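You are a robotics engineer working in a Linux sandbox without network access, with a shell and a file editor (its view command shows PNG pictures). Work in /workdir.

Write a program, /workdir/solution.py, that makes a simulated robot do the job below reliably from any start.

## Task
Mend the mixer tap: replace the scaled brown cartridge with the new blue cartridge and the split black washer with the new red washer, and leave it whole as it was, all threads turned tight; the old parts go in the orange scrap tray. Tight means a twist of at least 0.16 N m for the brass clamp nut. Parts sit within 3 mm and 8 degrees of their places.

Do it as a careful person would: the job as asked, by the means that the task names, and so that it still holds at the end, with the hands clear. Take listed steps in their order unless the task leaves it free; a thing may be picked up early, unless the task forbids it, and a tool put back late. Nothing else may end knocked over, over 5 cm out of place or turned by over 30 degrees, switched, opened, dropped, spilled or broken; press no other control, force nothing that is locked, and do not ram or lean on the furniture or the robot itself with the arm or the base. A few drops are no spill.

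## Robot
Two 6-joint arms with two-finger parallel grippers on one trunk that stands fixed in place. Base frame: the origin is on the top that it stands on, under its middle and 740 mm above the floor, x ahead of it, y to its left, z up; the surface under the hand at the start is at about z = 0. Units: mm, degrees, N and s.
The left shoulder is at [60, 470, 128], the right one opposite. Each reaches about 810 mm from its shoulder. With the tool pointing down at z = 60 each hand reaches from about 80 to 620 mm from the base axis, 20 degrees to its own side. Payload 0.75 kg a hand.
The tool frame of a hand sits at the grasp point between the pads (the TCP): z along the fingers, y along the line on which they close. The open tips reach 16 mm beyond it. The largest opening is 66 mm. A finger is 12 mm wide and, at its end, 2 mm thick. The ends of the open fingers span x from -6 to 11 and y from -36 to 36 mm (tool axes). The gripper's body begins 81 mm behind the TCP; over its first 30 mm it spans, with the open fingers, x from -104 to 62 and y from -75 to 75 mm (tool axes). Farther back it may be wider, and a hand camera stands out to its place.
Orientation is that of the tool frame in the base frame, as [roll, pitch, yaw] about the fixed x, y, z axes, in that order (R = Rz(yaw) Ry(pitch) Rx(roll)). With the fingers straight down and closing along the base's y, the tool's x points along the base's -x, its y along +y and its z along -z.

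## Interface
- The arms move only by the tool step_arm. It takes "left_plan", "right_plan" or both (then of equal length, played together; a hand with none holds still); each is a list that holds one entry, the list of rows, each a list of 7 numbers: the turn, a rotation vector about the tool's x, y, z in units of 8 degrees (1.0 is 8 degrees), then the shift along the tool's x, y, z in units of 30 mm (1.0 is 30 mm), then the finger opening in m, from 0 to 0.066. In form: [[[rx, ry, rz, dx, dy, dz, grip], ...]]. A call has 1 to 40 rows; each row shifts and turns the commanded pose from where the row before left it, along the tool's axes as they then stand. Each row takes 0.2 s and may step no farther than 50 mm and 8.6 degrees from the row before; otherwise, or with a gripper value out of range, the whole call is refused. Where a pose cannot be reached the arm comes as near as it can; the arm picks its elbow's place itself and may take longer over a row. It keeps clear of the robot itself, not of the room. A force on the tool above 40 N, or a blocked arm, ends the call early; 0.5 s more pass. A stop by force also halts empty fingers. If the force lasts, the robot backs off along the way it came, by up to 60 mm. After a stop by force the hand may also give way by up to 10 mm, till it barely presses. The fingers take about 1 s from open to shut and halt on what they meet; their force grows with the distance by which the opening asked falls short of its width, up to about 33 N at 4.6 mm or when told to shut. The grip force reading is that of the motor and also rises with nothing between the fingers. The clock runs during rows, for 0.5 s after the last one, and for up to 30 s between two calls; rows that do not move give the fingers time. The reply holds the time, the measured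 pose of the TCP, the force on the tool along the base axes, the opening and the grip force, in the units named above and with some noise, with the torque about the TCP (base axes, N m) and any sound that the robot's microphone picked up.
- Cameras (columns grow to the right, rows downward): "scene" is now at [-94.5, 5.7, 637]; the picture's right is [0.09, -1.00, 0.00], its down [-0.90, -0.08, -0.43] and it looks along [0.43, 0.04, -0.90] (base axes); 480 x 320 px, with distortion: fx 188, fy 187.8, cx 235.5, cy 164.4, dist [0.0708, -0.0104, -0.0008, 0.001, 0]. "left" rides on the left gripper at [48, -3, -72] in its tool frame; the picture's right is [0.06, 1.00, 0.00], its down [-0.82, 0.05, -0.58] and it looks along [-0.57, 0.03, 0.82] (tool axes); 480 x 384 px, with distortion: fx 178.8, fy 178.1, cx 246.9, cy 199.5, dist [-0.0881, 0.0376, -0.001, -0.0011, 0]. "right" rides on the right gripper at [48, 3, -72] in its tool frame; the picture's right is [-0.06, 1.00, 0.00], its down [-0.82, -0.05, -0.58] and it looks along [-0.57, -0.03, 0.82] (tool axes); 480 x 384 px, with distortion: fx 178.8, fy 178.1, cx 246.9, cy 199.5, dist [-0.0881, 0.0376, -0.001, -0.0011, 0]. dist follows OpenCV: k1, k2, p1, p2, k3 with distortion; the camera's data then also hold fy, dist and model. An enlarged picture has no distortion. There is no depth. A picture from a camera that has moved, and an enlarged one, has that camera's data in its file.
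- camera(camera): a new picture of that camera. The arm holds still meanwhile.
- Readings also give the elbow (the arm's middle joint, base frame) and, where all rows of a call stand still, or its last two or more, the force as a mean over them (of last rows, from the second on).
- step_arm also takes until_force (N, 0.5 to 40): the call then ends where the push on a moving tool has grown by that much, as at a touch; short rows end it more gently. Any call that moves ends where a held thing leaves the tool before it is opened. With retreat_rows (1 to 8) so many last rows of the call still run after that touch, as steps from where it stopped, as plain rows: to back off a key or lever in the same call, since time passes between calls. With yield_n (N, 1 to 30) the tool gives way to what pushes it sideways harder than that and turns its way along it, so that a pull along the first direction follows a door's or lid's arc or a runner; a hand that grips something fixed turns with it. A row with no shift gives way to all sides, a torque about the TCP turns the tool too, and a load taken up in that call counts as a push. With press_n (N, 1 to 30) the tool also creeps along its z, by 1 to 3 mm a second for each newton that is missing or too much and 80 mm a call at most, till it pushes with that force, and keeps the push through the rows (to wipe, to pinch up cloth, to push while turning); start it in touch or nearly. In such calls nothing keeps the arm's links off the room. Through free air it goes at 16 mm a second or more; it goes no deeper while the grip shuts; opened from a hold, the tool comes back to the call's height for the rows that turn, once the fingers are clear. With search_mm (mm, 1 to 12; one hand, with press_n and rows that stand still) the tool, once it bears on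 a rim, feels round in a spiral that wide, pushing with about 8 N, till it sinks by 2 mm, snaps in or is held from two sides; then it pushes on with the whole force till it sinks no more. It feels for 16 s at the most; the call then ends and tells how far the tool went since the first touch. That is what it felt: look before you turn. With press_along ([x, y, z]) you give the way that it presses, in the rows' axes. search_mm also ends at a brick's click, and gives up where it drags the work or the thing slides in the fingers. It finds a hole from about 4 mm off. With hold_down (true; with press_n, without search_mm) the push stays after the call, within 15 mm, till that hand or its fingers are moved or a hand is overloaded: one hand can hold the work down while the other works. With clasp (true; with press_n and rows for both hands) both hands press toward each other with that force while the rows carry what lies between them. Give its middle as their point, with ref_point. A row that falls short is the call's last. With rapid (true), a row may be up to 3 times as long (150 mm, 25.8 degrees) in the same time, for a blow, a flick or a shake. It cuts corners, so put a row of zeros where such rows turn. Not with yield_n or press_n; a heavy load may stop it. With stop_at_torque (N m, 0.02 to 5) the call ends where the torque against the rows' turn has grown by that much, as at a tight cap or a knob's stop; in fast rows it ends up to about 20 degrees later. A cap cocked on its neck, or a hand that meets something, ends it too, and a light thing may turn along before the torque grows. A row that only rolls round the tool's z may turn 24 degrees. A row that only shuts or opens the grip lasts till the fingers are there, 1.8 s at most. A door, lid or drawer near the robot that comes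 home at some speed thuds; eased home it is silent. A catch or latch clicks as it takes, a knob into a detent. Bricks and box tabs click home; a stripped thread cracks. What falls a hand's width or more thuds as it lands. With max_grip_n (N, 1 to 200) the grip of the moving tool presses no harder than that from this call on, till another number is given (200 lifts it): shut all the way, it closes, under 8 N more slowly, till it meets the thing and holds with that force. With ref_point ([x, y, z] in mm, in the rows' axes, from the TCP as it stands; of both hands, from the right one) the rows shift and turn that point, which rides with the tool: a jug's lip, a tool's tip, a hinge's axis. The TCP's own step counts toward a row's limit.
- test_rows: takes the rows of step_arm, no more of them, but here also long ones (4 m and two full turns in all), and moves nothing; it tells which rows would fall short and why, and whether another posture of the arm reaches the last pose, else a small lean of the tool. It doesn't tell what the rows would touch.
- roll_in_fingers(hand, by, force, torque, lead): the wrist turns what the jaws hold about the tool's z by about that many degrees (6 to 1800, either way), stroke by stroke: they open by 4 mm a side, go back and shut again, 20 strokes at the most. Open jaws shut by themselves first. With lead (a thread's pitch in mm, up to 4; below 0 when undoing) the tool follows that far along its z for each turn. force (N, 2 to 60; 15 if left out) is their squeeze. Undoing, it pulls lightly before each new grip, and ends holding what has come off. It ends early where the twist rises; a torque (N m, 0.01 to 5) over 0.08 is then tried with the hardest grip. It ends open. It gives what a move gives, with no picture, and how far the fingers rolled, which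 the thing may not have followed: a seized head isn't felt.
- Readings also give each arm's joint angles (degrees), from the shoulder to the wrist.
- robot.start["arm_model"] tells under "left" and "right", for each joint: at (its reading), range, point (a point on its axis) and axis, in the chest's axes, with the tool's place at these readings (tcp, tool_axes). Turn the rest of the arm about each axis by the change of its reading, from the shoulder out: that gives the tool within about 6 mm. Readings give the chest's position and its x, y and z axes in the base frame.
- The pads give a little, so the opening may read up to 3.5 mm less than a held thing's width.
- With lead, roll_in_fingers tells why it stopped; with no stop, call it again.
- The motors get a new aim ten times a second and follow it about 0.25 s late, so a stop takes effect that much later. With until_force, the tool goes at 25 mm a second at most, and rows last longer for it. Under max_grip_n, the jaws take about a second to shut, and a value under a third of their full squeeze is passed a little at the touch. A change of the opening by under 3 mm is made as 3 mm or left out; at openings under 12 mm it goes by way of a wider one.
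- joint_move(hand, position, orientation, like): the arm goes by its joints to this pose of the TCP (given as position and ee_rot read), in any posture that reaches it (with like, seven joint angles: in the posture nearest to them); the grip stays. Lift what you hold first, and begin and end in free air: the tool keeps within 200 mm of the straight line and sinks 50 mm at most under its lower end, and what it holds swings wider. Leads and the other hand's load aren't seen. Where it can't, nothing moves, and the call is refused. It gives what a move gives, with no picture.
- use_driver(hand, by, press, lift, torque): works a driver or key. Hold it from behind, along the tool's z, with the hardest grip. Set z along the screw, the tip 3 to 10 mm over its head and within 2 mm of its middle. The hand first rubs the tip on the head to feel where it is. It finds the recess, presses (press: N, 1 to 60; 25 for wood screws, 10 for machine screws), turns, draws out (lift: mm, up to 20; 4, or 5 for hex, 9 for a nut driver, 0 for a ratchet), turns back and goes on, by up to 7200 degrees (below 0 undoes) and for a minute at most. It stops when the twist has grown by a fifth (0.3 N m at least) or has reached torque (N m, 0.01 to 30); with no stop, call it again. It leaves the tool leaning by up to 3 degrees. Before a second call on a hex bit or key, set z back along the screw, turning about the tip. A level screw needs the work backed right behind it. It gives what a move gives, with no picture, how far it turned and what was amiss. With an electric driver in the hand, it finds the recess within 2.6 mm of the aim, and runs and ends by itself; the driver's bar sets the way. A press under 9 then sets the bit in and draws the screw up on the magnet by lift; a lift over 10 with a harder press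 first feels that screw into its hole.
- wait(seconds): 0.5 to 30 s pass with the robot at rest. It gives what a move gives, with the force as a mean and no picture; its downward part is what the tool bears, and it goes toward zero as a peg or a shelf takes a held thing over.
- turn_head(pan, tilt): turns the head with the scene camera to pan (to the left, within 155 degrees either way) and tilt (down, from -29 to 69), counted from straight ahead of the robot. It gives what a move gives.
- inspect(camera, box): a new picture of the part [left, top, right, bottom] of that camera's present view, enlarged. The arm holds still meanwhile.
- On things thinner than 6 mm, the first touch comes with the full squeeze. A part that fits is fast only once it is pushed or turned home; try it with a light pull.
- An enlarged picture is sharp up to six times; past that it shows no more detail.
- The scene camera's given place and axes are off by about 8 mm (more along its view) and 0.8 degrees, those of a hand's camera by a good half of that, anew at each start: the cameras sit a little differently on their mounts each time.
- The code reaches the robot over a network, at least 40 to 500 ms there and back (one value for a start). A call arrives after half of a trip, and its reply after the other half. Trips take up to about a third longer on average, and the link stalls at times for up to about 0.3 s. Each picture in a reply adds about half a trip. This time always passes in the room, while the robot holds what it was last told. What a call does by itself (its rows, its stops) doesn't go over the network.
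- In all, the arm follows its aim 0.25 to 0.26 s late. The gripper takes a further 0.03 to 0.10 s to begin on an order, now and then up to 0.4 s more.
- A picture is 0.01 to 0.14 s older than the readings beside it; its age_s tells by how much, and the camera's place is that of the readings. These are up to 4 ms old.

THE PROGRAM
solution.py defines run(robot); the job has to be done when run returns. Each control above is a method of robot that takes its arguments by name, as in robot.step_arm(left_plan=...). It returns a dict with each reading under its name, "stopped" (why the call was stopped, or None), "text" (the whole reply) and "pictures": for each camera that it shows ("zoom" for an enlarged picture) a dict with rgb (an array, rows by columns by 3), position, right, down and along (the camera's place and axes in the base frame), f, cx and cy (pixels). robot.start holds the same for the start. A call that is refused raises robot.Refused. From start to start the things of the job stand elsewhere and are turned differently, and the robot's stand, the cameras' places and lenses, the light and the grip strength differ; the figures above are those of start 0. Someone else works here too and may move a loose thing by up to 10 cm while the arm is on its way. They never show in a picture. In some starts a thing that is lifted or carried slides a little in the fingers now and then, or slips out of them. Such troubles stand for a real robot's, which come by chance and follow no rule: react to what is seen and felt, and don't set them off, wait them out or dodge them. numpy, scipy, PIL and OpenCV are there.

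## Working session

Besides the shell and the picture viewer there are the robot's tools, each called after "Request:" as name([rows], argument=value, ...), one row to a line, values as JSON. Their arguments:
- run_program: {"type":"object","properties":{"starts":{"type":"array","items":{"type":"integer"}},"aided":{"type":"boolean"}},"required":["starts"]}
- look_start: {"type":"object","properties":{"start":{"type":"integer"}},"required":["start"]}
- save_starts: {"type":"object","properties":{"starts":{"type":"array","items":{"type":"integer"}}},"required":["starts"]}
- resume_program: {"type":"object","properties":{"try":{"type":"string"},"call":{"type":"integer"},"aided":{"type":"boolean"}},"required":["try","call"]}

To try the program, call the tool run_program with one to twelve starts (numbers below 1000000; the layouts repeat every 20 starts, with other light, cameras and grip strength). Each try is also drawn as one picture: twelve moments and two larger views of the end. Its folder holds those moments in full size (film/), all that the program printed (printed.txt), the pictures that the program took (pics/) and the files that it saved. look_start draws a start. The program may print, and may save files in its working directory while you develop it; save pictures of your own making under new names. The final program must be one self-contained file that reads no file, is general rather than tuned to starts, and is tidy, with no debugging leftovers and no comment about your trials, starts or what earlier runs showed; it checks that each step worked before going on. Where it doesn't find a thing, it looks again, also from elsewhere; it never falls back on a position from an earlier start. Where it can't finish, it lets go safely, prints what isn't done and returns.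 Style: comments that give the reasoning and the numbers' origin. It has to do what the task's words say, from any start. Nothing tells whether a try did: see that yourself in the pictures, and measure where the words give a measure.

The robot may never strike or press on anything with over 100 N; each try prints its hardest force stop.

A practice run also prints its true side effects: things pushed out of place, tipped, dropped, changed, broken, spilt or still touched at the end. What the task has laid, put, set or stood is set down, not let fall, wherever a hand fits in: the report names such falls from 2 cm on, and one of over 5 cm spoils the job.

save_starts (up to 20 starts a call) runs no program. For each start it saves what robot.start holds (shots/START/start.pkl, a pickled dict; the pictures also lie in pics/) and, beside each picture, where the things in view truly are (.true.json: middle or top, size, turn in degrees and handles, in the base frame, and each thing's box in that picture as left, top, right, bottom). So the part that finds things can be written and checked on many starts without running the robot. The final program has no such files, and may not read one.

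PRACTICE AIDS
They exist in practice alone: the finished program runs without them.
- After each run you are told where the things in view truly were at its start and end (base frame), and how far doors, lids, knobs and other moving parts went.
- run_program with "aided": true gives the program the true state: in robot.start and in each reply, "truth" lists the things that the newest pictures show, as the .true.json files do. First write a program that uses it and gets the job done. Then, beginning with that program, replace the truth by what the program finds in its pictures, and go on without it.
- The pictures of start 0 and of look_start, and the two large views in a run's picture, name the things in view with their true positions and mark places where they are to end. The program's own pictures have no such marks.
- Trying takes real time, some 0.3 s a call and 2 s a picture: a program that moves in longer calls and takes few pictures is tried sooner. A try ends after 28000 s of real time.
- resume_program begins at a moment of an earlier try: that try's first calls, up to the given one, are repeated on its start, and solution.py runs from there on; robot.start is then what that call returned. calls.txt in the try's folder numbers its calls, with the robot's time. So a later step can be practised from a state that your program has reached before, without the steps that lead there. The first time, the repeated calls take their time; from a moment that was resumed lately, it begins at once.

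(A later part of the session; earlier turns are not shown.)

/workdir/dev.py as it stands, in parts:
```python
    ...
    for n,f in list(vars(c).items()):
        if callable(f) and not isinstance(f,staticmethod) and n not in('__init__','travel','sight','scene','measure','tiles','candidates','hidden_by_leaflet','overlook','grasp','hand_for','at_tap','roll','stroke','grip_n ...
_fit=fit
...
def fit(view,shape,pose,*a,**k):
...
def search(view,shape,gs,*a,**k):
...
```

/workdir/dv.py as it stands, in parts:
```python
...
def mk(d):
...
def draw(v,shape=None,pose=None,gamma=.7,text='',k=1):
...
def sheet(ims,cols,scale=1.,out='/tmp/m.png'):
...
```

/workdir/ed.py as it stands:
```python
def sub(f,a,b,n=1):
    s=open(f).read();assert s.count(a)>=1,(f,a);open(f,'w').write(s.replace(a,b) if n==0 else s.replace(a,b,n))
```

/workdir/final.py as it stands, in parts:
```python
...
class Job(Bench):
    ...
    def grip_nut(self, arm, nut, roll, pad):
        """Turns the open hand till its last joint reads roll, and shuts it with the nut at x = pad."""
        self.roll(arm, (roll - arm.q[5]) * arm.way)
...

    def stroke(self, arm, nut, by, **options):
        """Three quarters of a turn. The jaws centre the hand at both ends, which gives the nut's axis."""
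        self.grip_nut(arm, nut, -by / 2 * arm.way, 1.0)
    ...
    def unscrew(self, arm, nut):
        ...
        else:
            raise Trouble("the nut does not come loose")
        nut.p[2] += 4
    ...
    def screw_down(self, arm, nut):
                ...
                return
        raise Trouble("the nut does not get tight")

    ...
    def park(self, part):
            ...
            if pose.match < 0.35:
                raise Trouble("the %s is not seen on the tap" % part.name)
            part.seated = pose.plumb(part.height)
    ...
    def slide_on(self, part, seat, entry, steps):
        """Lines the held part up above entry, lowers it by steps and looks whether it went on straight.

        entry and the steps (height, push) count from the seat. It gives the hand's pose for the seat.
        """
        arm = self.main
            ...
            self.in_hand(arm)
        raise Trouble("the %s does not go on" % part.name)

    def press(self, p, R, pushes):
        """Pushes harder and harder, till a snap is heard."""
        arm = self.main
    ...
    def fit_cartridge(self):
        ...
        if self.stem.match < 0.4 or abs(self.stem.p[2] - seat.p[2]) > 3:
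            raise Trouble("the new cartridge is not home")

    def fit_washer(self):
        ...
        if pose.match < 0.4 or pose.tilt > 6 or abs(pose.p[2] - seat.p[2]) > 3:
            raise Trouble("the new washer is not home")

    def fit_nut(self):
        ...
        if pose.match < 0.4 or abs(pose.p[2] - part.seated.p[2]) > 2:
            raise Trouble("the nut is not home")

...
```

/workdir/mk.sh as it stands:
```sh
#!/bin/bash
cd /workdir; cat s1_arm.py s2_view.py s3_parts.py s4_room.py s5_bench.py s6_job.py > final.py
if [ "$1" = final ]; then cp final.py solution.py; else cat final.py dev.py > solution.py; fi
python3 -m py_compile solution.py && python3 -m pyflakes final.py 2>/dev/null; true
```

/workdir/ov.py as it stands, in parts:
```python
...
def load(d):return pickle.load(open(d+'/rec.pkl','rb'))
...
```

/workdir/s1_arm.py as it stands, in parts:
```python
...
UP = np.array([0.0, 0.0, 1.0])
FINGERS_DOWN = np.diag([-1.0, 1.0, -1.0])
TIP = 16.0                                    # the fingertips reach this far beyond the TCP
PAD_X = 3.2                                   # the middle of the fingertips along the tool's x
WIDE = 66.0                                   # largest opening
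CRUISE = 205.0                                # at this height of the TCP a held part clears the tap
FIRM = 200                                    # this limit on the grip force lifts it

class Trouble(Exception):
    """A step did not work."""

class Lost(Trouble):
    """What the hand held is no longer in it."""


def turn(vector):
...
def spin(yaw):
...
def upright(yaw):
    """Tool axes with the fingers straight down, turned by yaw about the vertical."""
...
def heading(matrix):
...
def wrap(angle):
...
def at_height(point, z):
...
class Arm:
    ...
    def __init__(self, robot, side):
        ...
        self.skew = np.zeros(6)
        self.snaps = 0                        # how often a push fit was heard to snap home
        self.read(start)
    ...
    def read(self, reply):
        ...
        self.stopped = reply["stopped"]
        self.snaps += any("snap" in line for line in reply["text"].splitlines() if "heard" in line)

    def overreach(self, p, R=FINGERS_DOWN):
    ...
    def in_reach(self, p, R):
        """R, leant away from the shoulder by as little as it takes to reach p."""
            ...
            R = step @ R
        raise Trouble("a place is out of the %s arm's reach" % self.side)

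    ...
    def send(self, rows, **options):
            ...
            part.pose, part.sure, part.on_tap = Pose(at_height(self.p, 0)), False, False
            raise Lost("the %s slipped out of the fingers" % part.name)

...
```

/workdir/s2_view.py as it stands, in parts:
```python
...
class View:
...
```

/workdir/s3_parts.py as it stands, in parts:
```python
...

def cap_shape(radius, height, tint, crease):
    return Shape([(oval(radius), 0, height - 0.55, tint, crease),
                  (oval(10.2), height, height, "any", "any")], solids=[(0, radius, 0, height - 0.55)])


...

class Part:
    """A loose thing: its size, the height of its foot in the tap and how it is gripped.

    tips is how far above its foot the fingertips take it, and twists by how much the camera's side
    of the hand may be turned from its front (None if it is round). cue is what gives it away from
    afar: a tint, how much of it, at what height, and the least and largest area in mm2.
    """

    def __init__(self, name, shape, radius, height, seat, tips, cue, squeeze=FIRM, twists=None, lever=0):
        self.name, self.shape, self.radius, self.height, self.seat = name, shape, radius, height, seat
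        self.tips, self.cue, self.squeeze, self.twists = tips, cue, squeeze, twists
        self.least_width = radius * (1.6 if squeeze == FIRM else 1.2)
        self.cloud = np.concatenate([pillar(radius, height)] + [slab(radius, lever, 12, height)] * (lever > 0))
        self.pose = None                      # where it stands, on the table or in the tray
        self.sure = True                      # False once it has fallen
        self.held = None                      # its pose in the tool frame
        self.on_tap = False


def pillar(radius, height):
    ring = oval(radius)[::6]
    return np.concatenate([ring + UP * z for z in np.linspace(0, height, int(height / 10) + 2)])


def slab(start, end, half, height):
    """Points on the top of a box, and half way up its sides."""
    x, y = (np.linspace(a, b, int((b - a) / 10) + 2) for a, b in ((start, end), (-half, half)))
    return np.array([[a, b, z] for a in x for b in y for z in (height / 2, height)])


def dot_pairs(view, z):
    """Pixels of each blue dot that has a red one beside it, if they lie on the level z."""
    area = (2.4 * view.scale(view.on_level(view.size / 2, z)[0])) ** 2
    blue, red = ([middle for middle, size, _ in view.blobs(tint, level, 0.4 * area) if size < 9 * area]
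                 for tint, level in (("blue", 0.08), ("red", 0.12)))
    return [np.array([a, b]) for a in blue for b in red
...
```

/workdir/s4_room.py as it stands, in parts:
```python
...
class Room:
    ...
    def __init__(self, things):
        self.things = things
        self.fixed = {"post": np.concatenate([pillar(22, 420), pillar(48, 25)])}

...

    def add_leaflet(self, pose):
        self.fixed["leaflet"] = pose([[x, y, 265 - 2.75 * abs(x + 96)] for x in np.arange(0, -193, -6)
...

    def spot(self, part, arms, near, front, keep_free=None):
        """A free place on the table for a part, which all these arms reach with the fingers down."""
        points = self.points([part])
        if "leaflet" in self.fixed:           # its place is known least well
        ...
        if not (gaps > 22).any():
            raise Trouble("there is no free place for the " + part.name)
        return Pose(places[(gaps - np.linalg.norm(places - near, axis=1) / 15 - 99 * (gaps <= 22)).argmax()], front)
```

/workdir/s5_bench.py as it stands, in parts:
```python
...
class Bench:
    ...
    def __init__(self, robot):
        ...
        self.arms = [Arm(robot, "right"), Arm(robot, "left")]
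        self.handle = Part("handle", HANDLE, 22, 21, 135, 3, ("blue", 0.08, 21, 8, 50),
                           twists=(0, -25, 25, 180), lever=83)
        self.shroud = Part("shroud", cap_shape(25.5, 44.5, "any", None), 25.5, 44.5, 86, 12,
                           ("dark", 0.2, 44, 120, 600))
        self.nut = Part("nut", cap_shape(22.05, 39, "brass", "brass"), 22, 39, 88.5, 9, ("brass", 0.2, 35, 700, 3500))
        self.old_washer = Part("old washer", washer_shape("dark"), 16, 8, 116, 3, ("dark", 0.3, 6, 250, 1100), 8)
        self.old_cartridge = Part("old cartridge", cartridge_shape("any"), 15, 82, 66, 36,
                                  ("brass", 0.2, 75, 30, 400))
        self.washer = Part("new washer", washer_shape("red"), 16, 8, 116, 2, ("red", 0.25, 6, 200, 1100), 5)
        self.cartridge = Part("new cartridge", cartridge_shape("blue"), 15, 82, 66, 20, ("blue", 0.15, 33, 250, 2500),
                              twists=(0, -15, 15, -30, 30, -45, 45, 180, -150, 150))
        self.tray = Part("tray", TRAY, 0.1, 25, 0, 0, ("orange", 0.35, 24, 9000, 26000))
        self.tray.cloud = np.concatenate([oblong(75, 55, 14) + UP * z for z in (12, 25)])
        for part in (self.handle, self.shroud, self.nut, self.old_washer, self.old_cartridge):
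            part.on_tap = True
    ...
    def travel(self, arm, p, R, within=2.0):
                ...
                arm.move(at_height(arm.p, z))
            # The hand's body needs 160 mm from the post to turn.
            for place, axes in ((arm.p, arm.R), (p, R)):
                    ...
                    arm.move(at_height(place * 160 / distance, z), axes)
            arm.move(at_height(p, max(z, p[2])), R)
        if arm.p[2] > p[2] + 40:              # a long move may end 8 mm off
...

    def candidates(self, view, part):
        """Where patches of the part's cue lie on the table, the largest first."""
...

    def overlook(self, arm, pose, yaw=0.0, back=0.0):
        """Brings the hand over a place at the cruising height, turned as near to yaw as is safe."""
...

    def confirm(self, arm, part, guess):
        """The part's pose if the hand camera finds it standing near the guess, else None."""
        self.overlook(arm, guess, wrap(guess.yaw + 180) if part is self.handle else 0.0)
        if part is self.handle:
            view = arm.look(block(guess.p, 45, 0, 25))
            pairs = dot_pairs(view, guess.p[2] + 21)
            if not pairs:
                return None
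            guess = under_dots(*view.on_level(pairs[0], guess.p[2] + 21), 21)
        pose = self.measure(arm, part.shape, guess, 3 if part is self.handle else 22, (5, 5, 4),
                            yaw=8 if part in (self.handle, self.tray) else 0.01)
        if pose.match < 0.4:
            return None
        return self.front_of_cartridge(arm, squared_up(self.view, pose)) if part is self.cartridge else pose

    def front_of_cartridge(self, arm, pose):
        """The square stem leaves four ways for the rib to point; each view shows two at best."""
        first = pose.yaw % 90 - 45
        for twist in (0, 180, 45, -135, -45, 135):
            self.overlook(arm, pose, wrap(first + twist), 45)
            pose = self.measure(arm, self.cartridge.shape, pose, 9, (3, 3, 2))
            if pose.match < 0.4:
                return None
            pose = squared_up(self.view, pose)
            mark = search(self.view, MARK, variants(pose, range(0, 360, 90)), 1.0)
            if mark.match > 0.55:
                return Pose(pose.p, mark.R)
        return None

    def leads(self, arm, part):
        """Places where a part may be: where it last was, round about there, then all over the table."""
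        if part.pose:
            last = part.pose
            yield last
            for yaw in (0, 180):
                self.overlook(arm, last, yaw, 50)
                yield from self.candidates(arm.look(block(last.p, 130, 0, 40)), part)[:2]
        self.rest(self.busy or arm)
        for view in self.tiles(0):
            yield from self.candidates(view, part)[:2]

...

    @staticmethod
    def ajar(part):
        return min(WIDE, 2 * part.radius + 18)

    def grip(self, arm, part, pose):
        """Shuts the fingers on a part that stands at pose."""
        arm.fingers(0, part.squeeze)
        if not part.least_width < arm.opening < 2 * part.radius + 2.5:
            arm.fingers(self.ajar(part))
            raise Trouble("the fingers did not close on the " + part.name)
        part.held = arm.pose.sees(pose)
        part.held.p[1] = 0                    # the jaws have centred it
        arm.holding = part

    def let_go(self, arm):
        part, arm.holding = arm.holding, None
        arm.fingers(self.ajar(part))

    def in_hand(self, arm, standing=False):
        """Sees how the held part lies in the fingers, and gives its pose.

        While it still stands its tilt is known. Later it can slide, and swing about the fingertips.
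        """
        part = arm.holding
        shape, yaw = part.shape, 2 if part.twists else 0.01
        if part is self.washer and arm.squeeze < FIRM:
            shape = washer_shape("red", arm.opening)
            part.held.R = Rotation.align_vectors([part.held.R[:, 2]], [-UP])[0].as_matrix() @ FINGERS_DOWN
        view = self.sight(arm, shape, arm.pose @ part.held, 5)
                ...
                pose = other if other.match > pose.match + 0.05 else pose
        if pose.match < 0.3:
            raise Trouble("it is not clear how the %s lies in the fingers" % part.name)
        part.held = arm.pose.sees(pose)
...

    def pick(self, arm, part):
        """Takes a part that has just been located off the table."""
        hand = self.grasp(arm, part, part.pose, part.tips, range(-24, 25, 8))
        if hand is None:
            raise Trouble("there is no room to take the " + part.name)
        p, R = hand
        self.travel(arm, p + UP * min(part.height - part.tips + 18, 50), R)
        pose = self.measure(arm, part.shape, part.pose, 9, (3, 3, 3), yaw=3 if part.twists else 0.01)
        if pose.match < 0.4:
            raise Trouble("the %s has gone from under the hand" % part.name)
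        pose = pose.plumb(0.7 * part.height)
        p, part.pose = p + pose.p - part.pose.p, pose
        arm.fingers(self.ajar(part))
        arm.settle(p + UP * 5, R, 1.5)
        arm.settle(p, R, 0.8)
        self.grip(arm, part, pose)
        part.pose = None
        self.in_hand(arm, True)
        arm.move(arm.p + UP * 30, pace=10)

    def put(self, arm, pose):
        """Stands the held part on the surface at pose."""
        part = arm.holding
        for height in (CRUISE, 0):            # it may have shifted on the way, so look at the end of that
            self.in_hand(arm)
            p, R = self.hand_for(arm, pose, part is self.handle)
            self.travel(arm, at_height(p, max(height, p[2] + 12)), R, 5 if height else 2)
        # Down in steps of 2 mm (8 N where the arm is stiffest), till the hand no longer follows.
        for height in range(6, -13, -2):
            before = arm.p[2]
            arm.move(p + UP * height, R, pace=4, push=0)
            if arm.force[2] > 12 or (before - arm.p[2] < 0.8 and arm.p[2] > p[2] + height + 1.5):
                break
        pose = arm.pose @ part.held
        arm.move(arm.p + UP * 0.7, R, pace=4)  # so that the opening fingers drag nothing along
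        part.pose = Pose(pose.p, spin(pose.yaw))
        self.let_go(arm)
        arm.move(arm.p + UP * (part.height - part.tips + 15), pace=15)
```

```bash
cd /workdir && python3 - <<'E'
from ed import sub
f='s3_parts.py'
sub(f,'''def cap_shape(radius, height, tint, crease):
    return Shape([(oval(radius), 0, height - 0.55, tint, crease),
                  (oval(10.2), height, height, "any", "any")], solids=[(0, radius, 0, height - 0.55)])
''','''def cap_shape(radius, bore, height, tint, crease):
    """The nut or the shroud: open below, with a hole for the cartridge's neck above."""
    return Shape([(oval(radius), 0, height - 0.55, tint, crease), (oval(bore), 0, 0.1, "any", None),
                  (oval(10.2), height, height, "any", "any")], solids=[(0, radius, 0, height - 0.55)])
''')
a=open(f).read();i=a.index('class Part:');j=a.index('def pillar')
a=a[:i]+'''class Part:
    """A loose thing: its size, the height of its foot in the tap and how it is gripped.

    tips is how far above its foot the fingertips take it, and twists by how much the camera's side
    of the hand may be turned from its front (None if it is round). cue is what gives it away from
    afar: a tint, how much of it, at what height, and the least and largest area in mm2. It counts
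    as seen where the share `enough` of its outline is found.
    """

    def __init__(self, name, shape, radius, height, seat, tips, cue, squeeze=FIRM, twists=None,
                 enough=0.4, lever=0):
        self.name, self.shape, self.radius, self.height, self.seat = name, shape, radius, height, seat
        self.tips, self.cue, self.squeeze, self.twists, self.enough = tips, cue, squeeze, twists, enough
        # The pads give by up to 3.5 mm, and rubber by a quarter of its width.
        self.least_width = 2 * radius - 6 if squeeze == FIRM else 1.2 * radius
        self.middle = UP * min(height / 2, 40)
        self.cloud = np.concatenate([pillar(radius, height)] + [slab(radius, lever, 12, height)] * (lever > 0))
        self.pose = None                      # where it is on the table or in the tray
        self.held = None                      # its pose in the tool frame
        self.seated = None                    # its pose in the whole tap
        self.on_tap = False
        self.sure = True                      # False when it may have moved or fallen over

    def postures(self, p):
        """Guesses at how it rests at p after a fall: upright, on its side or on its head."""
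        groups = [[Pose(p)]]
        if self.height > 30:
            sides = [spin(yaw) @ turn([0, 90, 0]) for yaw in range(0, 360, 10)]
            groups.append([Pose(p + UP * self.radius - R @ self.middle, R) for R in sides])
        if 30 < self.height < 50:
            groups.append([Pose(p + UP * self.height, turn([180, 0, 0]))])
        return groups


'''+a[j:]
open(f,'w').write(a)

f='s4_room.py'
a=open(f).read();i=a.index('        self.fixed = {"post"');j=a.index('    def add_leaflet')
a=a[:i]+'''        # The scene camera's post is a round foot, a block, and a pole that leans back from there.
        pole = pillar(20, 300) @ [[1, 0, 0], [0, 1, 0], [-0.45, 0, 1]] + UP * 130
        self.fixed = {"post": np.concatenate([pillar(52, 50), pillar(46, 90), pillar(30, 130), pole])}

    def add_tap(self, pose):
        """Its base plate, spout, body and stem."""
        self.fixed["tap"] = pose(np.concatenate([slab(-55, 55, 75, 3), slab(25, 128, 16, 66),
                                                 pillar(26, 131), pillar(6, 148)]))

'''+a[j:]
i=a.index('    @staticmethod');j=a.index('    def spot')
a=a[:i]+'''    @staticmethod
    def gap(points, p, R, opening):
        """Distance from the points and the table to the hand.

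        The hand is a row of boxes (x from, x to, half of y, z from, z to): four slices of the
        fingers, their rail, the camera, the block that faces it, and the wrist.
        """
        boxes = np.array([(-1.8 - 0.36 * b, 8.2 + 0.2 * b, opening / 2 + 2 + 0.43 * b, TIP - b, TIP - a)
                          for a, b in ((0, 10), (10, 25), (25, 45), (45, 70))]
                         + [(-30, 28, opening / 2 + 30, -80, -54), (-34, 34, 78, -112, -77), (30, 63, 12, -95, -67),
                            (-106, -30, 26, -140, -84), (-45, 45, 45, -240, -100)])
        low, high = boxes[:, [0, 2, 3]] * [1, -1, 1], boxes[:, [1, 2, 4]]
        local = ((points[np.hypot(*(points - p)[:, :2].T) < 260] - p) @ R)[:, None]
        gaps = np.linalg.norm(np.maximum(np.maximum(low - local, local - high), 0), axis=2)
        return gaps.min(initial=p[2] + np.minimum(low * R[2], high * R[2])[4:].sum(1).min())

    def best(self, arm, options, opening, without=()):
        """Of the hand poses (p, R, cost), the one in reach with most room for its cost, or None."""
        points, best, top = self.points(without), None, -np.inf
        for p, R, cost in sorted(options, key=lambda option: option[2]):
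            if 25 - cost <= top:              # more than 25 mm of room is no better
                break
            gap = self.gap(points, p, R, opening)
            if gap > 2 and min(gap, 25) - cost > top and arm.reaches(p, R):
                best, top = (p, R), min(gap, 25) - cost
        return best

'''+a[j:]
open(f,'w').write(a)

f='s5_bench.py'
sub(f,'''CRUISE = 205.0                                # at this height of the TCP a held part clears the tap
''','')
a=open(f).read();i=a.index('        self.handle = Part(');j=a.index('        self.tray.cloud')
a=a[:i]+'''        self.handle = Part("handle", HANDLE, 22, 21, 135, 3, ("blue", 0.08, 21, 8, 50),
                           twists=(0, -25, 25, 180), enough=0.8, lever=83)
        self.shroud = Part("shroud", cap_shape(25.5, 23.5, 44.5, "any", None), 25.5, 44.5, 86, 12,
                           ("rough", 0.12, 25, 900, 6000))
        self.nut = Part("nut", cap_shape(22.05, 18.3, 39, "brass", "brass"), 22, 39, 88.5, 9,
                        ("brass", 0.2, 25, 700, 3500))
        self.old_washer = Part("old washer", washer_shape("dark"), 16, 8, 116, 3, ("dark", 0.3, 6, 250, 1100), 8)
        self.old_cartridge = Part("old cartridge", cartridge_shape("any"), 15, 82, 66, 36,
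                                  ("brass", 0.12, 30, 400, 3500))
        self.washer = Part("new washer", washer_shape("red"), 16, 8, 116, 2, ("red", 0.25, 6, 200, 1100), 5)
        self.cartridge = Part("new cartridge", cartridge_shape("blue"), 15, 82, 66, 20, ("blue", 0.15, 30, 250, 2500),
                              twists=(0, -15, 15, -30, 30, -45, 45, 180, -150, 150))
        self.tray = Part("tray", TRAY, 0.1, 25, 0, 0, ("orange", 0.35, 24, 9000, 26000))
'''+a[j:]
i=a.index("            # The hand's body needs 160");j=a.index("            arm.move(at_height(p, max(z, p[2])), R)")
a=a[:i]+a[j:]
i=a.index('    def candidates');j=a.index('    def overlook')
a=a[:i]+'''    def in_tray(self, p, margin=0.0):
        tray = self.tray.pose
        return tray is not None and (np.abs((p - tray.p) @ tray.R)[:2] < np.add((75, 55), margin)).all()

    def candidates(self, view, part):
        """Where patches of the part's cue lie on the table: large ones first, those on known things last."""
        def covered(points, p):
            return np.linalg.norm(view.project(points) - view.project(p), axis=1).min() < 10 * view.scale(p)

        tint, level, z, least, most = part.cue
        found, known, leaflet = [], self.room.points([part]), self.room.fixed.get("leaflet")
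        for middle, count, pixels in view.blobs(tint, level, 8):
            p = view.on_level(middle, z)[0]
            area = count / view.scale(p) ** 2
            if not (least < area < most and 0 < p[0] < 600 and abs(p[1]) < 520 and view.shows(p[None])[0]):
                continue
            if min(np.hypot(*(p - arm.shoulder)[:2]) for arm in self.arms) < 150:
                continue
            if leaflet is not None and covered(leaflet, p):       # its drawings show all the parts
                continue
            if part is self.tray:
                centre, (a, b), yaw = cv2.minAreaRect(np.float32(view.on_level(pixels, z)[:, :2]))
                found.append(Pose(at_height(centre, 0), spin(yaw + 90 * (b > a)), area))
            else:
                found.append(Pose(at_height(p, 0), match=area - most * (covered(known, p) or self.in_tray(p, 10))))
        return sorted(found, key=lambda pose: -pose.match)

'''+a[j:]
i=a.index('    def confirm');j=a.index('    @staticmethod\n    def ajar')
a=a[:i]+'''    def confirm(self, arm, part, guess):
        """The part's pose if the hand camera finds it near the guess, else None."""
        self.overlook(arm, guess, wrap(guess.yaw + 180) if part is self.handle else 0.0)
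        guesses, reach = [guess], 22
        if part is self.handle:
            view = arm.look(block(guess.p, 45, 0, 25))
            guesses, reach = [under_dots(*view.on_level(pair, 21), 21) for pair in dot_pairs(view, 21)], 3
        elif not part.sure and part is not self.tray:
            view = arm.look(block(guess.p, 70, 0, part.height))
            groups = part.postures(at_height(guess.p, 0))
            guesses, reach = [search(view, part.shape, group, 36) for group in groups], 6
        best = None
        for pose in guesses:
            yaw = 8 if part in (self.handle, self.tray) or pose.tilt > 45 else 0.01
            pose = self.measure(arm, part.shape, pose, reach, (5, 5, 4), yaw=yaw)
            if pose.tilt > 45:                # a lying part needs a second round to get its direction
                pose = fit(self.view, part.shape, pose, 3, 0.4, yaw)
            middle = pose(part.middle)
            mistaken = np.hypot(*(middle - self.tap[arm].p)[:2]) < 30 or any(
                np.linalg.norm(other.pose(other.middle) - middle) < other.radius + 8
                for other in self.room.things if other is not part and other.pose and other.sure and other.height > 30)
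            if pose.match > (best.match if best else part.enough) and not mistaken:
                best = pose
        if best is None or best.tilt > 45:
            return best
        best = best.plumb(part.height / 2)
        return self.front_of_cartridge(arm, squared_up(self.view, best)) if part is self.cartridge else best

    def front_of_cartridge(self, arm, pose):
        """The square stem leaves four ways for the rib to point; each view shows two at best."""
        first, unseen = pose.yaw % 90 - 45, {0, 1, 2, 3}
        for twist in (0, 180, 90, -90, 45, -135):
            self.overlook(arm, pose, wrap(first + twist), 45)
            pose = self.measure(arm, self.cartridge.shape, pose, 9, (3, 3, 2))
            if pose.match < self.cartridge.enough:
                return None
            pose = squared_up(self.view, pose.plumb(41))
            faces = variants(pose, range(0, 360, 90))
            mark = search(self.view, MARK, faces, 1.0)
            if mark.match > 0.55:
                return Pose(pose.p, mark.R)
            sight = at_height(self.view.p - pose.p, 0)
            unseen -= {k for k in range(4) if faces[k].R[:, 0] @ sight > 0.6 * np.linalg.norm(sight)}
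        # The arm may not get round to the rib's side at all.
        return faces[unseen.pop()] if len(unseen) == 1 else None

    def looker(self, arm, pose):
        """This arm, unless it cannot get over the place and the other is nearer."""
        return min(self.arms, key=lambda one: one.overreach(pose.p) if one is not arm or arm.overreach(pose.p) > 60
                   else -np.inf)

    def leads(self, arm, part):
        """Places where a part may be: where it last was, round about there, then all over the table."""
        last = part.pose
        if last and np.hypot(*(last.p - self.tap[arm].p)[:2]) > 30:
            yield last
        part.sure = False
        for yaw in (0, 180) if last else ():
            looker = self.looker(arm, last)
            self.overlook(looker, last, yaw, 50)
            found = self.candidates(looker.look(block(last.p, 130, 0, 40)), part)
            yield from [pose for pose in found if pose.match > 0][:2]
        self.rest(self.busy or arm)
        found = sorted((pose for view in self.tiles(0) for pose in self.candidates(view, part)), key=lambda pose: -pose.match)
        apart = [pose for k, pose in enumerate(found) if all(np.linalg.norm(pose.p - other.p) > 25 for other in found[:k])]
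        yield from apart[:5]
        if part is not self.tray and self.tray.pose:              # no cue is sure against the orange
            yield from (Pose(self.tray.pose([x, 0, 0])) for x in (-35, 35))

    def locate(self, arm, part):
        """Finds a part where it was last seen or, if it has moved, wherever it is now.

        It gives the arm that has seen it: each arm reads places a few mm differently.
        """
        for guess in self.leads(arm, part):
            looker = self.looker(arm, guess)
            if not looker.holding and looker.grip < WIDE:
                looker.fingers(WIDE)
            pose = self.confirm(looker, part, guess)
            if pose:
                part.pose, part.sure = pose, pose.tilt < 45
                return looker
        raise Trouble("the %s is not in sight" % part.name)

    # -- handling --

    def grasp(self, arm, part, pose, tips, pitches, without=()):
        """The best hand pose to take a part with the fingertips that far above its foot, or None."""
        options = []
        for twist in part.twists or ALL_ROUND:
            yaw = twist + (pose.yaw + 180 if part.twists else 0)
            for pitch in pitches:
                R = upright(yaw) @ turn([0, pitch, 0])
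                tip = pose([0, 0, tips + 5 * abs(np.sin(np.radians(pitch)))])
                options.append((tip - R @ [PAD_X, 0, TIP], R, abs(pitch) * 0.8 + abs(twist) / (15 if part.twists else 45)))
        return self.room.best(arm, options, self.ajar(part), [part, *without])

    def table_grasp(self, arm, part):
        """The best hand pose to take a part off the table, or None.

        Over a fallen part the hand leans towards its top, so that leaning the other way gives it a
        quarter turn. The hand's block clears the table up to 41 degrees, and its camera up to 49.
        """
        pose, options = part.pose, []
        if pose.tilt < 45:
            return self.grasp(arm, part, pose, part.tips, range(-32, 33, 8))
        towards_top = np.degrees(np.arctan2(pose.R[1, 2], pose.R[0, 2]))
        for pitch in (41, -49):
            for yaw in ALL_ROUND if pose.tilt > 135 else [towards_top + 180 * (pitch < 0)]:
                R = upright(yaw) @ turn([0, pitch, 0])
                options.append((pose(part.middle) - R @ [PAD_X, 0, TIP - 5], R, abs(wrap(yaw)) / 45))
        return self.room.best(arm, options, self.ajar(part), [part])

'''+a[j:]
i=a.index('    def pick');
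a=a[:i]+'''    def pick(self, arm, part):
        """Takes a part that this arm has just located off the table."""
        hand, fallen = self.table_grasp(arm, part), part.pose.tilt > 45
        if hand is None:
            raise Trouble("there is no room to take the " + part.name)
        p, R = hand
        self.travel(arm, p + UP * min(part.height - part.tips + 18, 50), R)
        pose = self.measure(arm, part.shape, part.pose, 9, 3, yaw=3 if part.twists or fallen else 0.01)
        if pose.match < part.enough:
            raise Trouble("the %s has gone from under the hand" % part.name)
        pose = pose if fallen else pose.plumb(0.7 * part.height)
        p, part.pose = p + pose(part.middle) - part.pose(part.middle), pose
        arm.fingers(self.ajar(part))
        arm.settle(p + UP * 5, R, 1.5)
        arm.settle(p, R, 0.8)
        self.grip(arm, part, pose)
        part.pose = None
        self.in_hand(arm, True)
        arm.move(arm.p + UP * 30, pace=10)

    def put(self, arm, pose):
        """Sets the held part down on the surface at pose."""
        part = arm.holding
        for height in (CRUISE, 0):            # it may shift on the way, so look before each stretch
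            try:
                self.in_hand(arm)
            except Unclear:                   # it still has to be set down, as it lay when last seen
                pass
            p, R = self.hand_for(arm, pose, part is self.handle)
            self.travel(arm, at_height(p, max(height, p[2] + 12)), R, 5 if height else 2)
        # Down in steps of 2 mm (8 N where the arm is stiffest), till the hand no longer follows.
        for height in range(6, -13, -2):
            before = arm.p[2]
            arm.move(p + UP * height, R, pace=4, push=0)
            if arm.force[2] > 12 or (before - arm.p[2] < 0.8 and arm.p[2] > p[2] + height + 1.5):
                break
        pose = arm.pose @ part.held
        arm.move(arm.p + UP * 0.7, R, pace=4)  # so that the opening fingers drag nothing along
        part.on_tap, part.sure = False, pose.tilt < 45
        part.pose = Pose(pose.p, spin(pose.yaw)) if part.sure else pose
        self.let_go(arm)
        arm.move(arm.p + UP * (part.height - part.tips + 15), pace=15)

    def stand_by(self, arm, arms):
        """Puts the held part on a free place of the table that these arms reach."""
        part, tap = arm.holding, self.tap[arm]
        # Few places are in reach of both arms, so one of those is kept free for handing things over.
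        relay = self.room.spot(self.cartridge, self.arms, tap) if len(set(arms)) == 1 else None
        spot = self.room.spot(part, arms, tap, relay) or self.room.spot(part, [arm], tap)
        if spot is None:
            raise Trouble("there is no free place for the " + part.name)
        x, _, z = part.held.R[:, 2]
        if z > 0:                             # it stood on its head, so it gets as far as its side
            R = FINGERS_DOWN @ turn([0, np.degrees(np.arctan(z / x)), 0]) @ part.held.R
            spot = Pose(spot.p + UP * part.radius - R @ part.middle, R)
        self.put(arm, spot)

    def taker(self, arm, part):
        """This arm if it can take the part with the fingers straight down, else the one that leans least."""
        def lean(one):
            hand = part.pose and self.table_grasp(one, part)
            return round(Pose(hand[0], hand[1] @ FINGERS_DOWN).tilt) if hand else 90

        other = self.arms[arm is self.arms[0]]
        return arm if lean(arm) < 10 or lean(arm) <= lean(other) else other

    def fetch(self, arm, part):
        """Takes a part off the table with the fingers straight down.

        One that has fallen over, is hemmed in or lies too far off is first put on a free place.
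        """
        for _ in range(4):
            looker = self.locate(self.taker(arm, part), part)
            taker = self.taker(arm, part)
            if taker is not looker:
                taker = self.locate(taker, part)
            self.pick(taker, part)
            if taker is arm and part.held.R[2, 2] < -np.cos(np.radians(12)):
                return
            self.stand_by(taker, [taker, arm])
        raise Trouble("the %s cannot be taken straight" % part.name)

'''
open(f,'w').write(a)
sub(f,'raise Trouble("it is not clear how','raise Unclear("it is not clear how')
sub(f,'if pose.match < 0.3:','if pose.match < 0.75 * part.enough:')
sub('s1_arm.py','''class Lost(Trouble):
    """What the hand held is no longer in it."""
''','''class Unclear(Trouble):
    """The picture does not show how a part lies in the fingers."""
''')
sub('s1_arm.py','raise Lost(','raise Trouble(')
f='s4_room.py'
sub(f,'def spot(self, part, arms, near, front, keep_free=None):','def spot(self, part, arms, tap, keep_free=None):')
sub(f,'''which all these arms reach with the fingers down."""
        points = self.points([part])''','''which all these arms reach, or None.

        Each mm of room, up to 65, is worth 15 mm more of way from the tap.
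        """
        points, near, front = self.points([part]), tap.p, tap.R''')
sub(f,'''            raise Trouble("there is no free place for the " + part.name)''','''            return None''')
E
cat > s6_job.py <<'E'
# ---------------------------------------------------------------------------------------------
# The job
# ---------------------------------------------------------------------------------------------

class Job(Bench):
    """Takes the tap apart, scraps the old parts and builds it up again."""

    def at_tap(self, arm, z):
        return self.tap[arm].raised(z)

    def hover(self, arm, top):
        """Brings the open hand over the tap, with the fingertips 8 mm above the height top."""
        arm.fingers(WIDE)
        self.travel(arm, self.at_tap(arm, max(top + TIP + 8, 150)).p, upright(self.tap[arm].yaw + 180), 1.5)

    def see_on_tap(self, arm, shape, foot, top, **options):
        """Measures a shape on the tap's axis whose origin is at the height foot."""
        self.hover(arm, top)
        return self.measure(arm, shape, self.at_tap(arm, foot), 4, **{"shift": 2, **options})

    # -- taking parts off --

    def see_seated(self, arm, part):
        """The pose of a part that has not been touched yet."""
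        if part in (self.old_washer, self.old_cartridge):         # their stem shows best
            stem = self.see_on_tap(arm, cartridge_shape("any", 58), 66, 148, shift=(2, 2, 1), yaw=2)
            pose = stem.plumb(70).raised(part.seat - 66)
        else:
            pose = self.see_on_tap(arm, part.shape, part.seat, max(148, part.seat + part.height),
                                   yaw=2 if part.twists else 0.01, heights=(-3, 0, 3)).plumb(part.height)
        if pose.match < part.enough:
            raise Trouble("the %s is not seen on the tap" % part.name)
        if part is self.nut:                  # it shows the tap's axis better than the handle's dots
            self.tap[arm] = Pose(pose.p - UP * part.seat, self.tap[arm].R)
        return pose

    def seek_on_tap(self, arm, part):
        """The pose of a part that may be anywhere from its seat to the top of the stem, or None."""
        shape = {self.old_cartridge: cartridge_shape("any", 50), self.cartridge: cartridge_shape("blue", 33)}.get(part, part.shape)
        seat = self.at_tap(arm, part.seat)
        self.hover(arm, 190)
        view = arm.look(block(seat.p, 40, part.seat, 185))
        tilts = [(0, 0)] + [(tilt, way) for tilt in (10, 20) for way in range(0, 360, 60)]
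        guesses = [(pose.swung(spin(way) @ [tilt, 0, 0], at_height(seat.p, max(pose.p[2], 98))), tilt / 300)
                   for pose in variants(seat, heights=range(0, 43, 3)) for tilt, way in tilts]
        pose = search(view, shape, [pose for pose, _ in guesses], 5, [doubt for _, doubt in guesses])
        pose = fit(view, shape, pose, 2, 5, 8)
        if pose.match > 0.75 * part.enough:
            self.hover(arm, max(148, pose.p[2] + part.height + 4))
            pose = self.measure(arm, shape, pose, 3, 2, 4, 5)
        return pose if pose.match > max(part.enough, 0.55) else None

    def take_off(self, arm, part):
        """Takes a part off the tap if it is there, and tells whether it was."""
        fell_here = not part.sure and part.pose and np.hypot(*(part.pose.p - self.tap[arm].p)[:2]) < 60
        if not (part.on_tap or fell_here):
            return False
        pose = self.see_seated(arm, part) if part.sure else self.seek_on_tap(arm, part)
        part.on_tap = pose is not None
        if pose is None:
            part.pose = part.pose or self.at_tap(arm, 0)
            return False
        part.pose, part.seated = None, part.seated or pose
        if part is self.nut:
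            self.unscrew(arm, Pose(pose.p, pose.R))
        else:
            # A cartridge can only be gripped above the tap's neck, which ends at 98 mm.
            tips = max(part.tips, 102 - pose.p[2]) if part.radius < 18 else part.tips
            hand = self.grasp(arm, part, pose, tips, range(-8, 9, 4), ["tap"])
            if hand is None:
                raise Trouble("the hand cannot get at the %s on the tap" % part.name)
            arm.fingers(self.ajar(part))
            self.travel(arm, *hand, 0.8)
            self.grip(arm, part, pose)
            self.in_hand(arm, part.sure)
        self.pull(arm, 106 if part.height > 50 else 156)
        return True

    def pull(self, arm, z):
        """Pulls the held part straight up till its foot is at z; push fits take up to 25 N."""
        p, R = arm.p + UP * max(z + 2 - (arm.pose @ arm.holding.held).p[2], 5), arm.R
        for force in (0, 10, 18, 25, 30, 30):
            arm.move(p, R, pace=5, push=-force)
            if arm.p[2] > p[2] - 5:
                return
        raise Trouble("the %s does not come off" % arm.holding.name)

    # -- the nut --

    def roll(self, arm, by, **options):
        count = int(abs(by) / 22) + 1
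        arm.aim[5] += by * arm.way
        arm.send([[0.0, 0.0, by / count / 8, 0.0, 0.0, 0.0, arm.grip / 1000]] * count + arm.still(1), **options)

    def grip_nut(self, arm, nut, roll, pad):
        """Turns the open hand till its last joint reads roll, and shuts it with the nut at x = pad."""
        self.roll(arm, (roll - arm.q[5]) * arm.way)
        R = arm.in_reach(nut([0, 0, self.nut.tips + TIP]), upright(arm.yaw))
        arm.settle(nut([0, 0, self.nut.tips]) - R @ [pad, 0, TIP], R, 1.0)
        self.grip(arm, self.nut, nut)

    def stroke(self, arm, nut, by, **options):
        """Three quarters of a turn. The jaws centre the hand at both ends, which gives the nut's axis."""
        self.grip_nut(arm, nut, -by / 2 * arm.way, 0.2)
        first = arm.pose
        if by > 0:
            arm.move(arm.p, arm.R, push=3)
        self.roll(arm, by, **options)
        if not arm.stopped:
            felt = first([(arm.p - first.p) @ first.R[:, 0], 0, TIP])
            nut.p[:2] += np.clip(felt - nut.p, -2, 2)[:2]

    def unscrew(self, arm, nut):
        """Ends holding the nut, once a light pull lifts it.

        The thread has 3.3 turns of 1.5 mm. A loose nut rests on it 4.5 mm above its seat, and may
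        jam there if it is turned on.
        """
        loose = self.nut.seated.p[2] + 4.5
        strokes = 0 if nut.p[2] > loose - 1.5 else round((loose + 1.1 - nut.p[2]) / 1.125)
        front = nut([0, 0, self.nut.tips + TIP]), upright(self.tap[arm].yaw + 180)
        arm.fingers(self.ajar(self.nut))
        self.travel(arm, *front, 0.8)
        for _ in range(6):
            for _ in range(strokes):
                self.stroke(arm, nut, -270)
                self.let_go(arm)
            nut.p[2] = max(nut.p[2], loose)
            arm.settle(nut([0, 0, self.nut.tips + TIP]), front[1], 2)
            self.grip_nut(arm, nut, arm.q[5], PAD_X)
            self.in_hand(arm, True)
            low = arm.p
            arm.move(low + UP * 10, pace=4, push=-4)
            if arm.p[2] > low[2] + 5:
                return
            self.let_go(arm)
            strokes = 1
        raise Trouble("the nut does not come loose")

    def screw_down(self, arm, nut):
        for _ in range(10):
            self.stroke(arm, nut, 270, stop_at_torque=0.2)
            snug = arm.stopped or arm.twist > 0.15
            self.let_go(arm)
            if not snug:
                continue
            # Jaws that slide far round a tight nut run off it: the rest goes in small steps, well centred.
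            self.grip_nut(arm, nut, 0, PAD_X)
            twists = []
            while len(twists) < 14 and not (twists[-2:] and min(twists[-2:]) > 0.42):
                self.roll(arm, 3)
                twists.append(arm.twist)
            self.let_go(arm)
            if min(twists[-3:]) > 0.27 or min(twists[-2:]) > 0.42:
                return
        raise Trouble("the nut does not get tight")

    # -- putting parts on --

    def slide_on(self, part, seat, entry, steps):
        """Lines the held part up above entry, lowers it by steps and looks whether it went on straight.

        entry and the steps (height, push) count from the seat. It gives the hand's pose for the seat.
        """
        arm = self.main
        keyed = bool(part.twists)
        self.in_hand(arm)
        p, R = self.hand_for(arm, seat, keyed, ["tap"])
        if np.linalg.norm(p + UP * entry - arm.p) > 10:
            self.travel(arm, p + UP * (entry + 8), R)
            self.in_hand(arm)
        for nudge in ((0, 0), (0, 0), (0, 0), (1.2, 0), (-1.2, 0), (0, 1.2), (0, -1.2)):
            p, R = self.hand_for(arm, Pose(seat([*nudge, 0]), seat.R), keyed, ["tap"])
            arm.settle(p + UP * (entry + 3), R, 0.5)
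            for height, push in steps:
                for _ in range(2):            # friction alone may hold the hand up by 4 mm
                    arm.move(p + UP * height, R, pace=4, push=push)
                    if arm.p[2] < p[2] + height + 2.5:
                        break
                else:
                    break
            pose = self.in_hand(arm)
            if pose.tilt < 5 and pose.p[2] < seat.p[2] + steps[-1][0] + 3:
                part.on_tap = True
                return at_height(p, arm.p[2] + seat.p[2] - pose.p[2]), R
            arm.move(p + UP * (entry + 6), R, pace=5)
            self.in_hand(arm)
        raise Trouble("the %s does not go on" % part.name)

    def press(self, p, R, pushes):
        """Pushes harder and harder, till a snap is heard."""
        arm, before = self.main, self.main.snaps
        for push in pushes:
            if arm.snaps == before:
                arm.move(p, R, pace=4, push=push)

    def rise(self):
        self.let_go(self.main)
        self.main.move(at_height(self.main.p, self.at_tap(self.main, 180).p[2]), pace=15)

    def is_home(self, part, within):
        """Whether a part is seen as low as it sat in the whole tap."""
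        pose = self.see_on_tap(self.main, part.shape, part.seat, max(148, part.seat + part.height),
                               yaw=3 if part.twists else 0.01, heights=(-3, 0, 3))
        return pose.match > part.enough and abs(pose.p[2] - part.seated.p[2]) < within

    def snap_on(self, part, seat, entry, steps, pushes, opening):
        """Fits the shroud or the handle. If it slides in the grip, the bare fingertips press on its top."""
        arm, before = self.main, self.main.snaps
        p, R = self.slide_on(part, seat, entry, steps)
        self.press(p, R, pushes)
        self.rise()
        if arm.snaps == before:
            R = upright(seat.yaw + 180)
            p = seat([0, 0, part.height]) - R @ [PAD_X, 0, TIP]
            self.travel(arm, p + UP * 8, R, 0.8)
            arm.fingers(opening)
            self.press(p, R, (10, 20, 28, 34))
            arm.move(p + UP * 10, R, pace=5)
        if not self.is_home(part, 2.5 if arm.snaps > before else 0.8):
            raise Trouble("the %s does not snap home" % part.name)

    # -- the steps --

    def park(self, part):
        """Leaves a part on the table, wherever it is now."""
        if self.take_off(self.main, part):
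            self.stand_by(self.main, [self.main])
        elif not part.sure:
            self.locate(self.main, part)

    def scrap(self, part):
        def reaches(arm):
            return arm.overreach(self.at_tap(arm, 150).p) < 0 and arm.overreach(self.tray.pose.p + UP * 60) < -30

        if self.tray.pose is None:
            self.locate(self.arms[1], self.tray)
        arm = next(filter(reaches, (self.main, self.helper)), self.main)
        if self.take_off(arm, part) and not reaches(arm):
            self.stand_by(arm, self.arms)
        if not arm.holding:
            if not part.sure:
                self.locate(arm, part)
            if self.in_tray(part.pose(part.middle)) and part.pose(part.middle)[2] < 48:
                return
            arm = min(self.arms, key=lambda arm: arm.overreach(self.tray.pose.p))
            self.fetch(arm, part)
        self.locate(arm, self.tray)
        # The tray's floor is 4 mm up, and each old part gets one half of it.
        taken = (self.old_washer.pose or self.tap[arm]).p
        self.put(arm, Pose(max((self.tray.pose([x, 0, 4]) for x in (-30, 30)), key=lambda p: np.linalg.norm(p - taken))))
        self.locate(arm, self.tray)
        if not self.in_tray(part.pose.p, -15):
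            raise Trouble("the %s is not in the tray" % part.name)

    def fit_cartridge(self, part):
        arm = self.main
        self.park(part)
        neck = self.see_on_tap(arm, NECK, 0, 98).plumb(97)
        if neck.match < 0.4:
            raise Trouble("the tap's neck is not seen")
        seat = Pose(neck.p + UP * part.seat, self.tap[arm].R)
        self.fetch(arm, part)
        p, R = self.slide_on(part, seat, 33, ((29, 2), (24, 5), (18, 6)))
        self.let_go(arm)
        # The fingers take it again higher up, or they would meet the neck.
        arm.settle(p + UP * 36, R, 1)
        self.grip(arm, part, seat.raised(18))
        arm.move(p + UP * 27, R, pace=4, push=6)
        self.press(p + UP * 18, R, (6, 10, 15))
        self.rise()
        part.seated = self.see_on_tap(arm, cartridge_shape("blue", 33), 66, 148, yaw=3).plumb(66)
        if part.seated.match < 0.4 or abs(part.seated.p[2] - seat.p[2]) > 3:
            raise Trouble("the new cartridge is not home")

    def fit_washer(self, part):
        arm, seat = self.main, self.cartridge.seated.raised(50)
        self.park(part)
        self.fetch(arm, part)
        self.slide_on(part, seat, 32, ((19, 0),))
        arm.fingers(0, FIRM)                  # round the stem it can't fold any more
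        p, R = self.slide_on(part, seat, 16, ((13, 1), (8, 1)))
        self.press(p + UP, R, (2, 5))
        self.rise()
        pose = self.see_on_tap(arm, part.shape, 116, 148, tilt=4)
        if pose.match < 0.4 or pose.tilt > 6 or abs(pose.p[2] - seat.p[2]) > 3:
            raise Trouble("the new washer is not home")

    def fit_nut(self, part):
        arm = self.main
        self.park(part)
        self.fetch(arm, part)
        p, R = self.slide_on(part, part.seated, 60, ((44, 0), (33, 0), (24, 0), (15, 0), (9, 1), (5, 3)))
        self.press(p + UP * 5, R, (5,))
        self.let_go(arm)
        self.screw_down(arm, part.seated.raised(3))
        arm.move(self.at_tap(arm, 180).p, pace=15)
        if not self.is_home(part, 2):
            raise Trouble("the nut is not home")

    def fit_shroud(self, part):
        self.park(part)
        self.fetch(self.main, part)
        self.snap_on(part, part.seated, 62, ((46, 0), (37, 1), (25, 1), (13, 1), (4, 2)), (6, 12, 18, 24), 34)

    def fit_handle(self, part):
        self.park(part)
        stem = self.see_on_tap(self.main, cartridge_shape("blue", 58), 66, 148, shift=(2, 2, 1), yaw=3).plumb(82)
        if stem.match < 0.4:
            raise Trouble("the stem is not seen")
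        self.fetch(self.main, part)
        self.snap_on(part, stem.raised(part.seat - 66), 13, ((10, 2), (5, 3)), (4, 10, 16, 22), 12)

    # -- when a step fails --

    def free_hands(self):
        """Sets down whatever is held, and lifts the hands clear."""
        for arm in self.arms:
            if arm.holding and arm.holding.on_tap:
                self.let_go(arm)
            if arm.holding:
                self.stand_by(arm, [arm])
            elif arm is self.busy:
                arm.fingers(max(arm.grip, 50))
                arm.move(at_height(arm.p, max(arm.p[2], CRUISE)), pace=15)

    def attempt(self, step, part):
        """Each new attempt begins by finding out where the part has got to."""
        for left in range(4, -1, -1):
            try:
                if left < 4:
                    self.free_hands()
                return step(part) if part else step()
            except Trouble:
                if not left:
                    raise
                if part:
                    part.sure = False

    def run(self):
        steps = [("find the tap", self.survey, None)]
        steps += [("take off the " + part.name, self.park, part) for part in (self.handle, self.shroud, self.nut)]
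        steps += [("scrap the " + part.name, self.scrap, part) for part in (self.old_washer, self.old_cartridge)]
        steps += [("fit the " + part.name, step, part) for step, part in (
            (self.fit_cartridge, self.cartridge), (self.fit_washer, self.washer), (self.fit_nut, self.nut),
            (self.fit_shroud, self.shroud), (self.fit_handle, self.handle))]
        try:
            while steps:
                self.attempt(*steps[0][1:])
                steps.pop(0)
            print("The tap is mended, and the old parts are in the tray.")
        except Trouble as trouble:
            print("Stopped, because %s. Not done: %s." % (trouble, ", ".join(step[0] for step in steps)))
        for step in [self.free_hands] + [lambda arm=arm: self.rest(arm) for arm in self.arms]:
            try:
                step()
            except Trouble as trouble:
                print("The hands may not be clear, because %s." % trouble)


def run(robot):
    Job(robot).run()
E
sed -i "s/'hidden_by_leaflet'/'in_tray','looker','taker','table_grasp','hover'/" dev.py; ./mk.sh
```

```text
(no output)
```

```bash
cd /workdir && python3 - <<'E'
from ed import sub
f='s6_job.py'
sub(f,'''            if arm.p[2] > p[2] - 5:
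                return
''','''            if arm.p[2] > p[2] - 5:
                arm.holding.on_tap = False
                return
''')
sub(f,'''        arm, before = self.main, self.main.snaps
        for push in pushes:
            if arm.snaps == before:
                arm.move(p, R, pace=4, push=push)
''','''        for push in pushes:
            if not self.main.snapped:
                self.main.move(p, R, pace=4, push=push)
''')
sub(f,"        arm, before = self.main, self.main.snaps\n","        arm = self.main\n")
sub(f,"if arm.snaps == before:","if not arm.snapped:")
sub(f,"2.5 if arm.snaps > before else","2.5 if arm.snapped else")
sub(f,'''        arm = self.main
        keyed = bool(part.twists)
''','''        arm, keyed = self.main, bool(part.twists)
        arm.snapped = False
''')
sub(f,"            except Trouble:\n                if not left","            except (Trouble, self.robot.Refused):\n                if not left")
sub(f,"except Trouble as trouble:","except (Trouble, self.robot.Refused) as trouble:",0)
f='s1_arm.py'
sub(f,"self.snaps = 0                        # how often a push fit was heard to snap home","self.snapped = False                  # set when a push fit is heard to snap home")
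sub(f,"self.snaps += any(","self.snapped |= any(")
f='s5_bench.py'
sub(f,'''        return min(self.arms, key=lambda one: one.overreach(pose.p) if one is not arm or arm.overreach(pose.p) > 60
                   else -np.inf)
''','''        return arm if arm.overreach(pose.p) < 60 else min(self.arms, key=lambda one: one.overreach(pose.p))
''')
E
./mk.sh; cat > /tmp/t.py <<'E'
import os,sys;os.chdir('/workdir');sys.path.insert(0,'.')
exec(open('final.py').read())
import pickle,time
np.set_printoptions(precision=1,suppress=True)
class Rb:start=pickle.load(open('shots/12/start.pkl','rb'))
j=Job(Rb);tap=Pose([230,0,0],spin(180));j.room.add_tap(tap);j.tap={a:tap for a in j.arms}
j.cartridge.pose=None
for xy in ((80,-29),(75,-25),(85,-35),(180,-45),(230,-45),(275,0),(160,-5)):
  j.washer.pose=Pose([*xy,0 if xy[0]<175 else 6])
  for a in j.arms:
    t=time.time();h=j.table_grasp(a,j.washer)
    print(xy,a.side,h and (h[0],round(heading(h[1]@FINGERS_DOWN)),round(Pose(h[0],h[1]@FINGERS_DOWN).tilt),round(j.room.gap(j.room.points([j.washer]),*h,50),1)),round(time.time()-t,2))
j.washer.pose=None
for xy in ((110,-40),(200,-200),(350,-200),(400,0),(200,200)):
  o=''
  for pose in j.cartridge.postures(np.array([*xy,0.]))[1][::2]:
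    j.cartridge.pose=pose;o+=' '+''.join('-' if h is None else 'bc'[int(h[1][2,0]>0)] for h in (j.table_grasp(a,j.cartridge) for a in j.arms))
  print(xy,o)
E
python3 /tmp/t.py
```

```text
(80, -29) right (array([ 82.9, -39.8,  16.5]), -75, 32, np.float64(3.4)) 0.16
(80, -29) left None 0.15
(75, -25) right None 0.16
(75, -25) left None 0.16
(85, -35) right (array([ 86.9, -42.2,  17.9]), -75, 16, np.float64(2.1)) 0.16
(85, -35) left (array([ 86.9, -42.2,  17.9]), -75, 16, np.float64(2.1)) 0.16
(180, -45) right (array([180. , -52.5,  23.9]), -90, 16, np.float64(5.0)) 0.14
(180, -45) left (array([180. , -52.5,  23.9]), -90, 16, np.float64(5.0)) 0.15
(230, -45) right (array([230. , -56.2,  22.5]), -90, 32, np.float64(5.0)) 0.13
(230, -45) left None 0.11
(275, 0) right (array([286.2,   0. ,  22.5]), 0, 32, np.float64(4.1)) 0.09
(275, 0) left (array([286.2,   0. ,  22.5]), 0, 32, np.float64(4.1)) 0.09
(160, -5) right None 0.15
(160, -5) left None 0.15
(110, -40)  -- -- -- -- -- -- -- -- -- -- -- -- -- -- c- c- -- --
(200, -200)  b- c- -- -c -- c- bb bb b- b- b- c- -- -- b- b- b- b-
(350, -200)  -- -- -- -- -- cb cb c- b- b- c- -- -- b- b- b- b- b-
(400, 0)  -- -- -b -b -b -b -- -c -- -- -- c- -- b- b- b- b- --
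(200, 200)  -b -b -b -b -b -- -- -c -b -b -b bb bb -c -- c- -- -c
```

```bash
cd /workdir && python3 - <<'E'
from ov import *
ims=[]
tap=Pose([230,0,0],spin(180))
def box(x0,x1,h,z0,z1):
    c=np.array([[x,y,z] for x in(x0,x1) for y in(-h,h) for z in(z0,z1)],float)
    return np.concatenate([np.linspace(a,b,12) for a in c for b in c if (a!=b).sum()==1])
for d in pickle.load(open('runs/033_start12/post.pkl','rb'))[:3]:
    v=mk(d);v.hand=None
    pr=dot_pairs(v,156)
    plate=Shape([(oblong(55,75,30),6,6,'any',None)])
    g=search(v,plate,variants(tap,range(-6,7,2)),30);g=fit(v,plate,g,10,2,3);print(g.p,g.match)
    k=4;im=draw(v,k=k,gamma=1.2)
    X=np.concatenate([box(25,128,16,50,66),oblong(55,75,20)+UP*6])
    for u in v.project(g(X)):cv2.circle(im,tuple(int(x) for x in np.clip((u+.5)*k,-99,9999)),1,(0,200,0),-1)
    X=np.concatenate([pillar(52,50)[-52:],pillar(52,50)[:52],pillar(46,90)[-46:],pillar(30,130)[-30:]])
    for u in v.project((g@tap.sees(Pose([0,0,0])))(X)):cv2.circle(im,tuple(int(x) for x in np.clip((u+.5)*k,-99,9999)),1,(255,0,0),-1)
    c=(v.project(g([120,0,40]))*k).astype(int);c=np.maximum(c-[480,330],0)
    ims.append(im[c[1]:c[1]+660,c[0]:c[0]+960])
sheet(ims[:2],2,1)
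E
```

```text
[208.12 -16.59   1.29] 0.55
[241.35 -30.48  -2.10] 0.7358490566037735
[248.38 -15.15  -1.31] 0.8589743589743589
```

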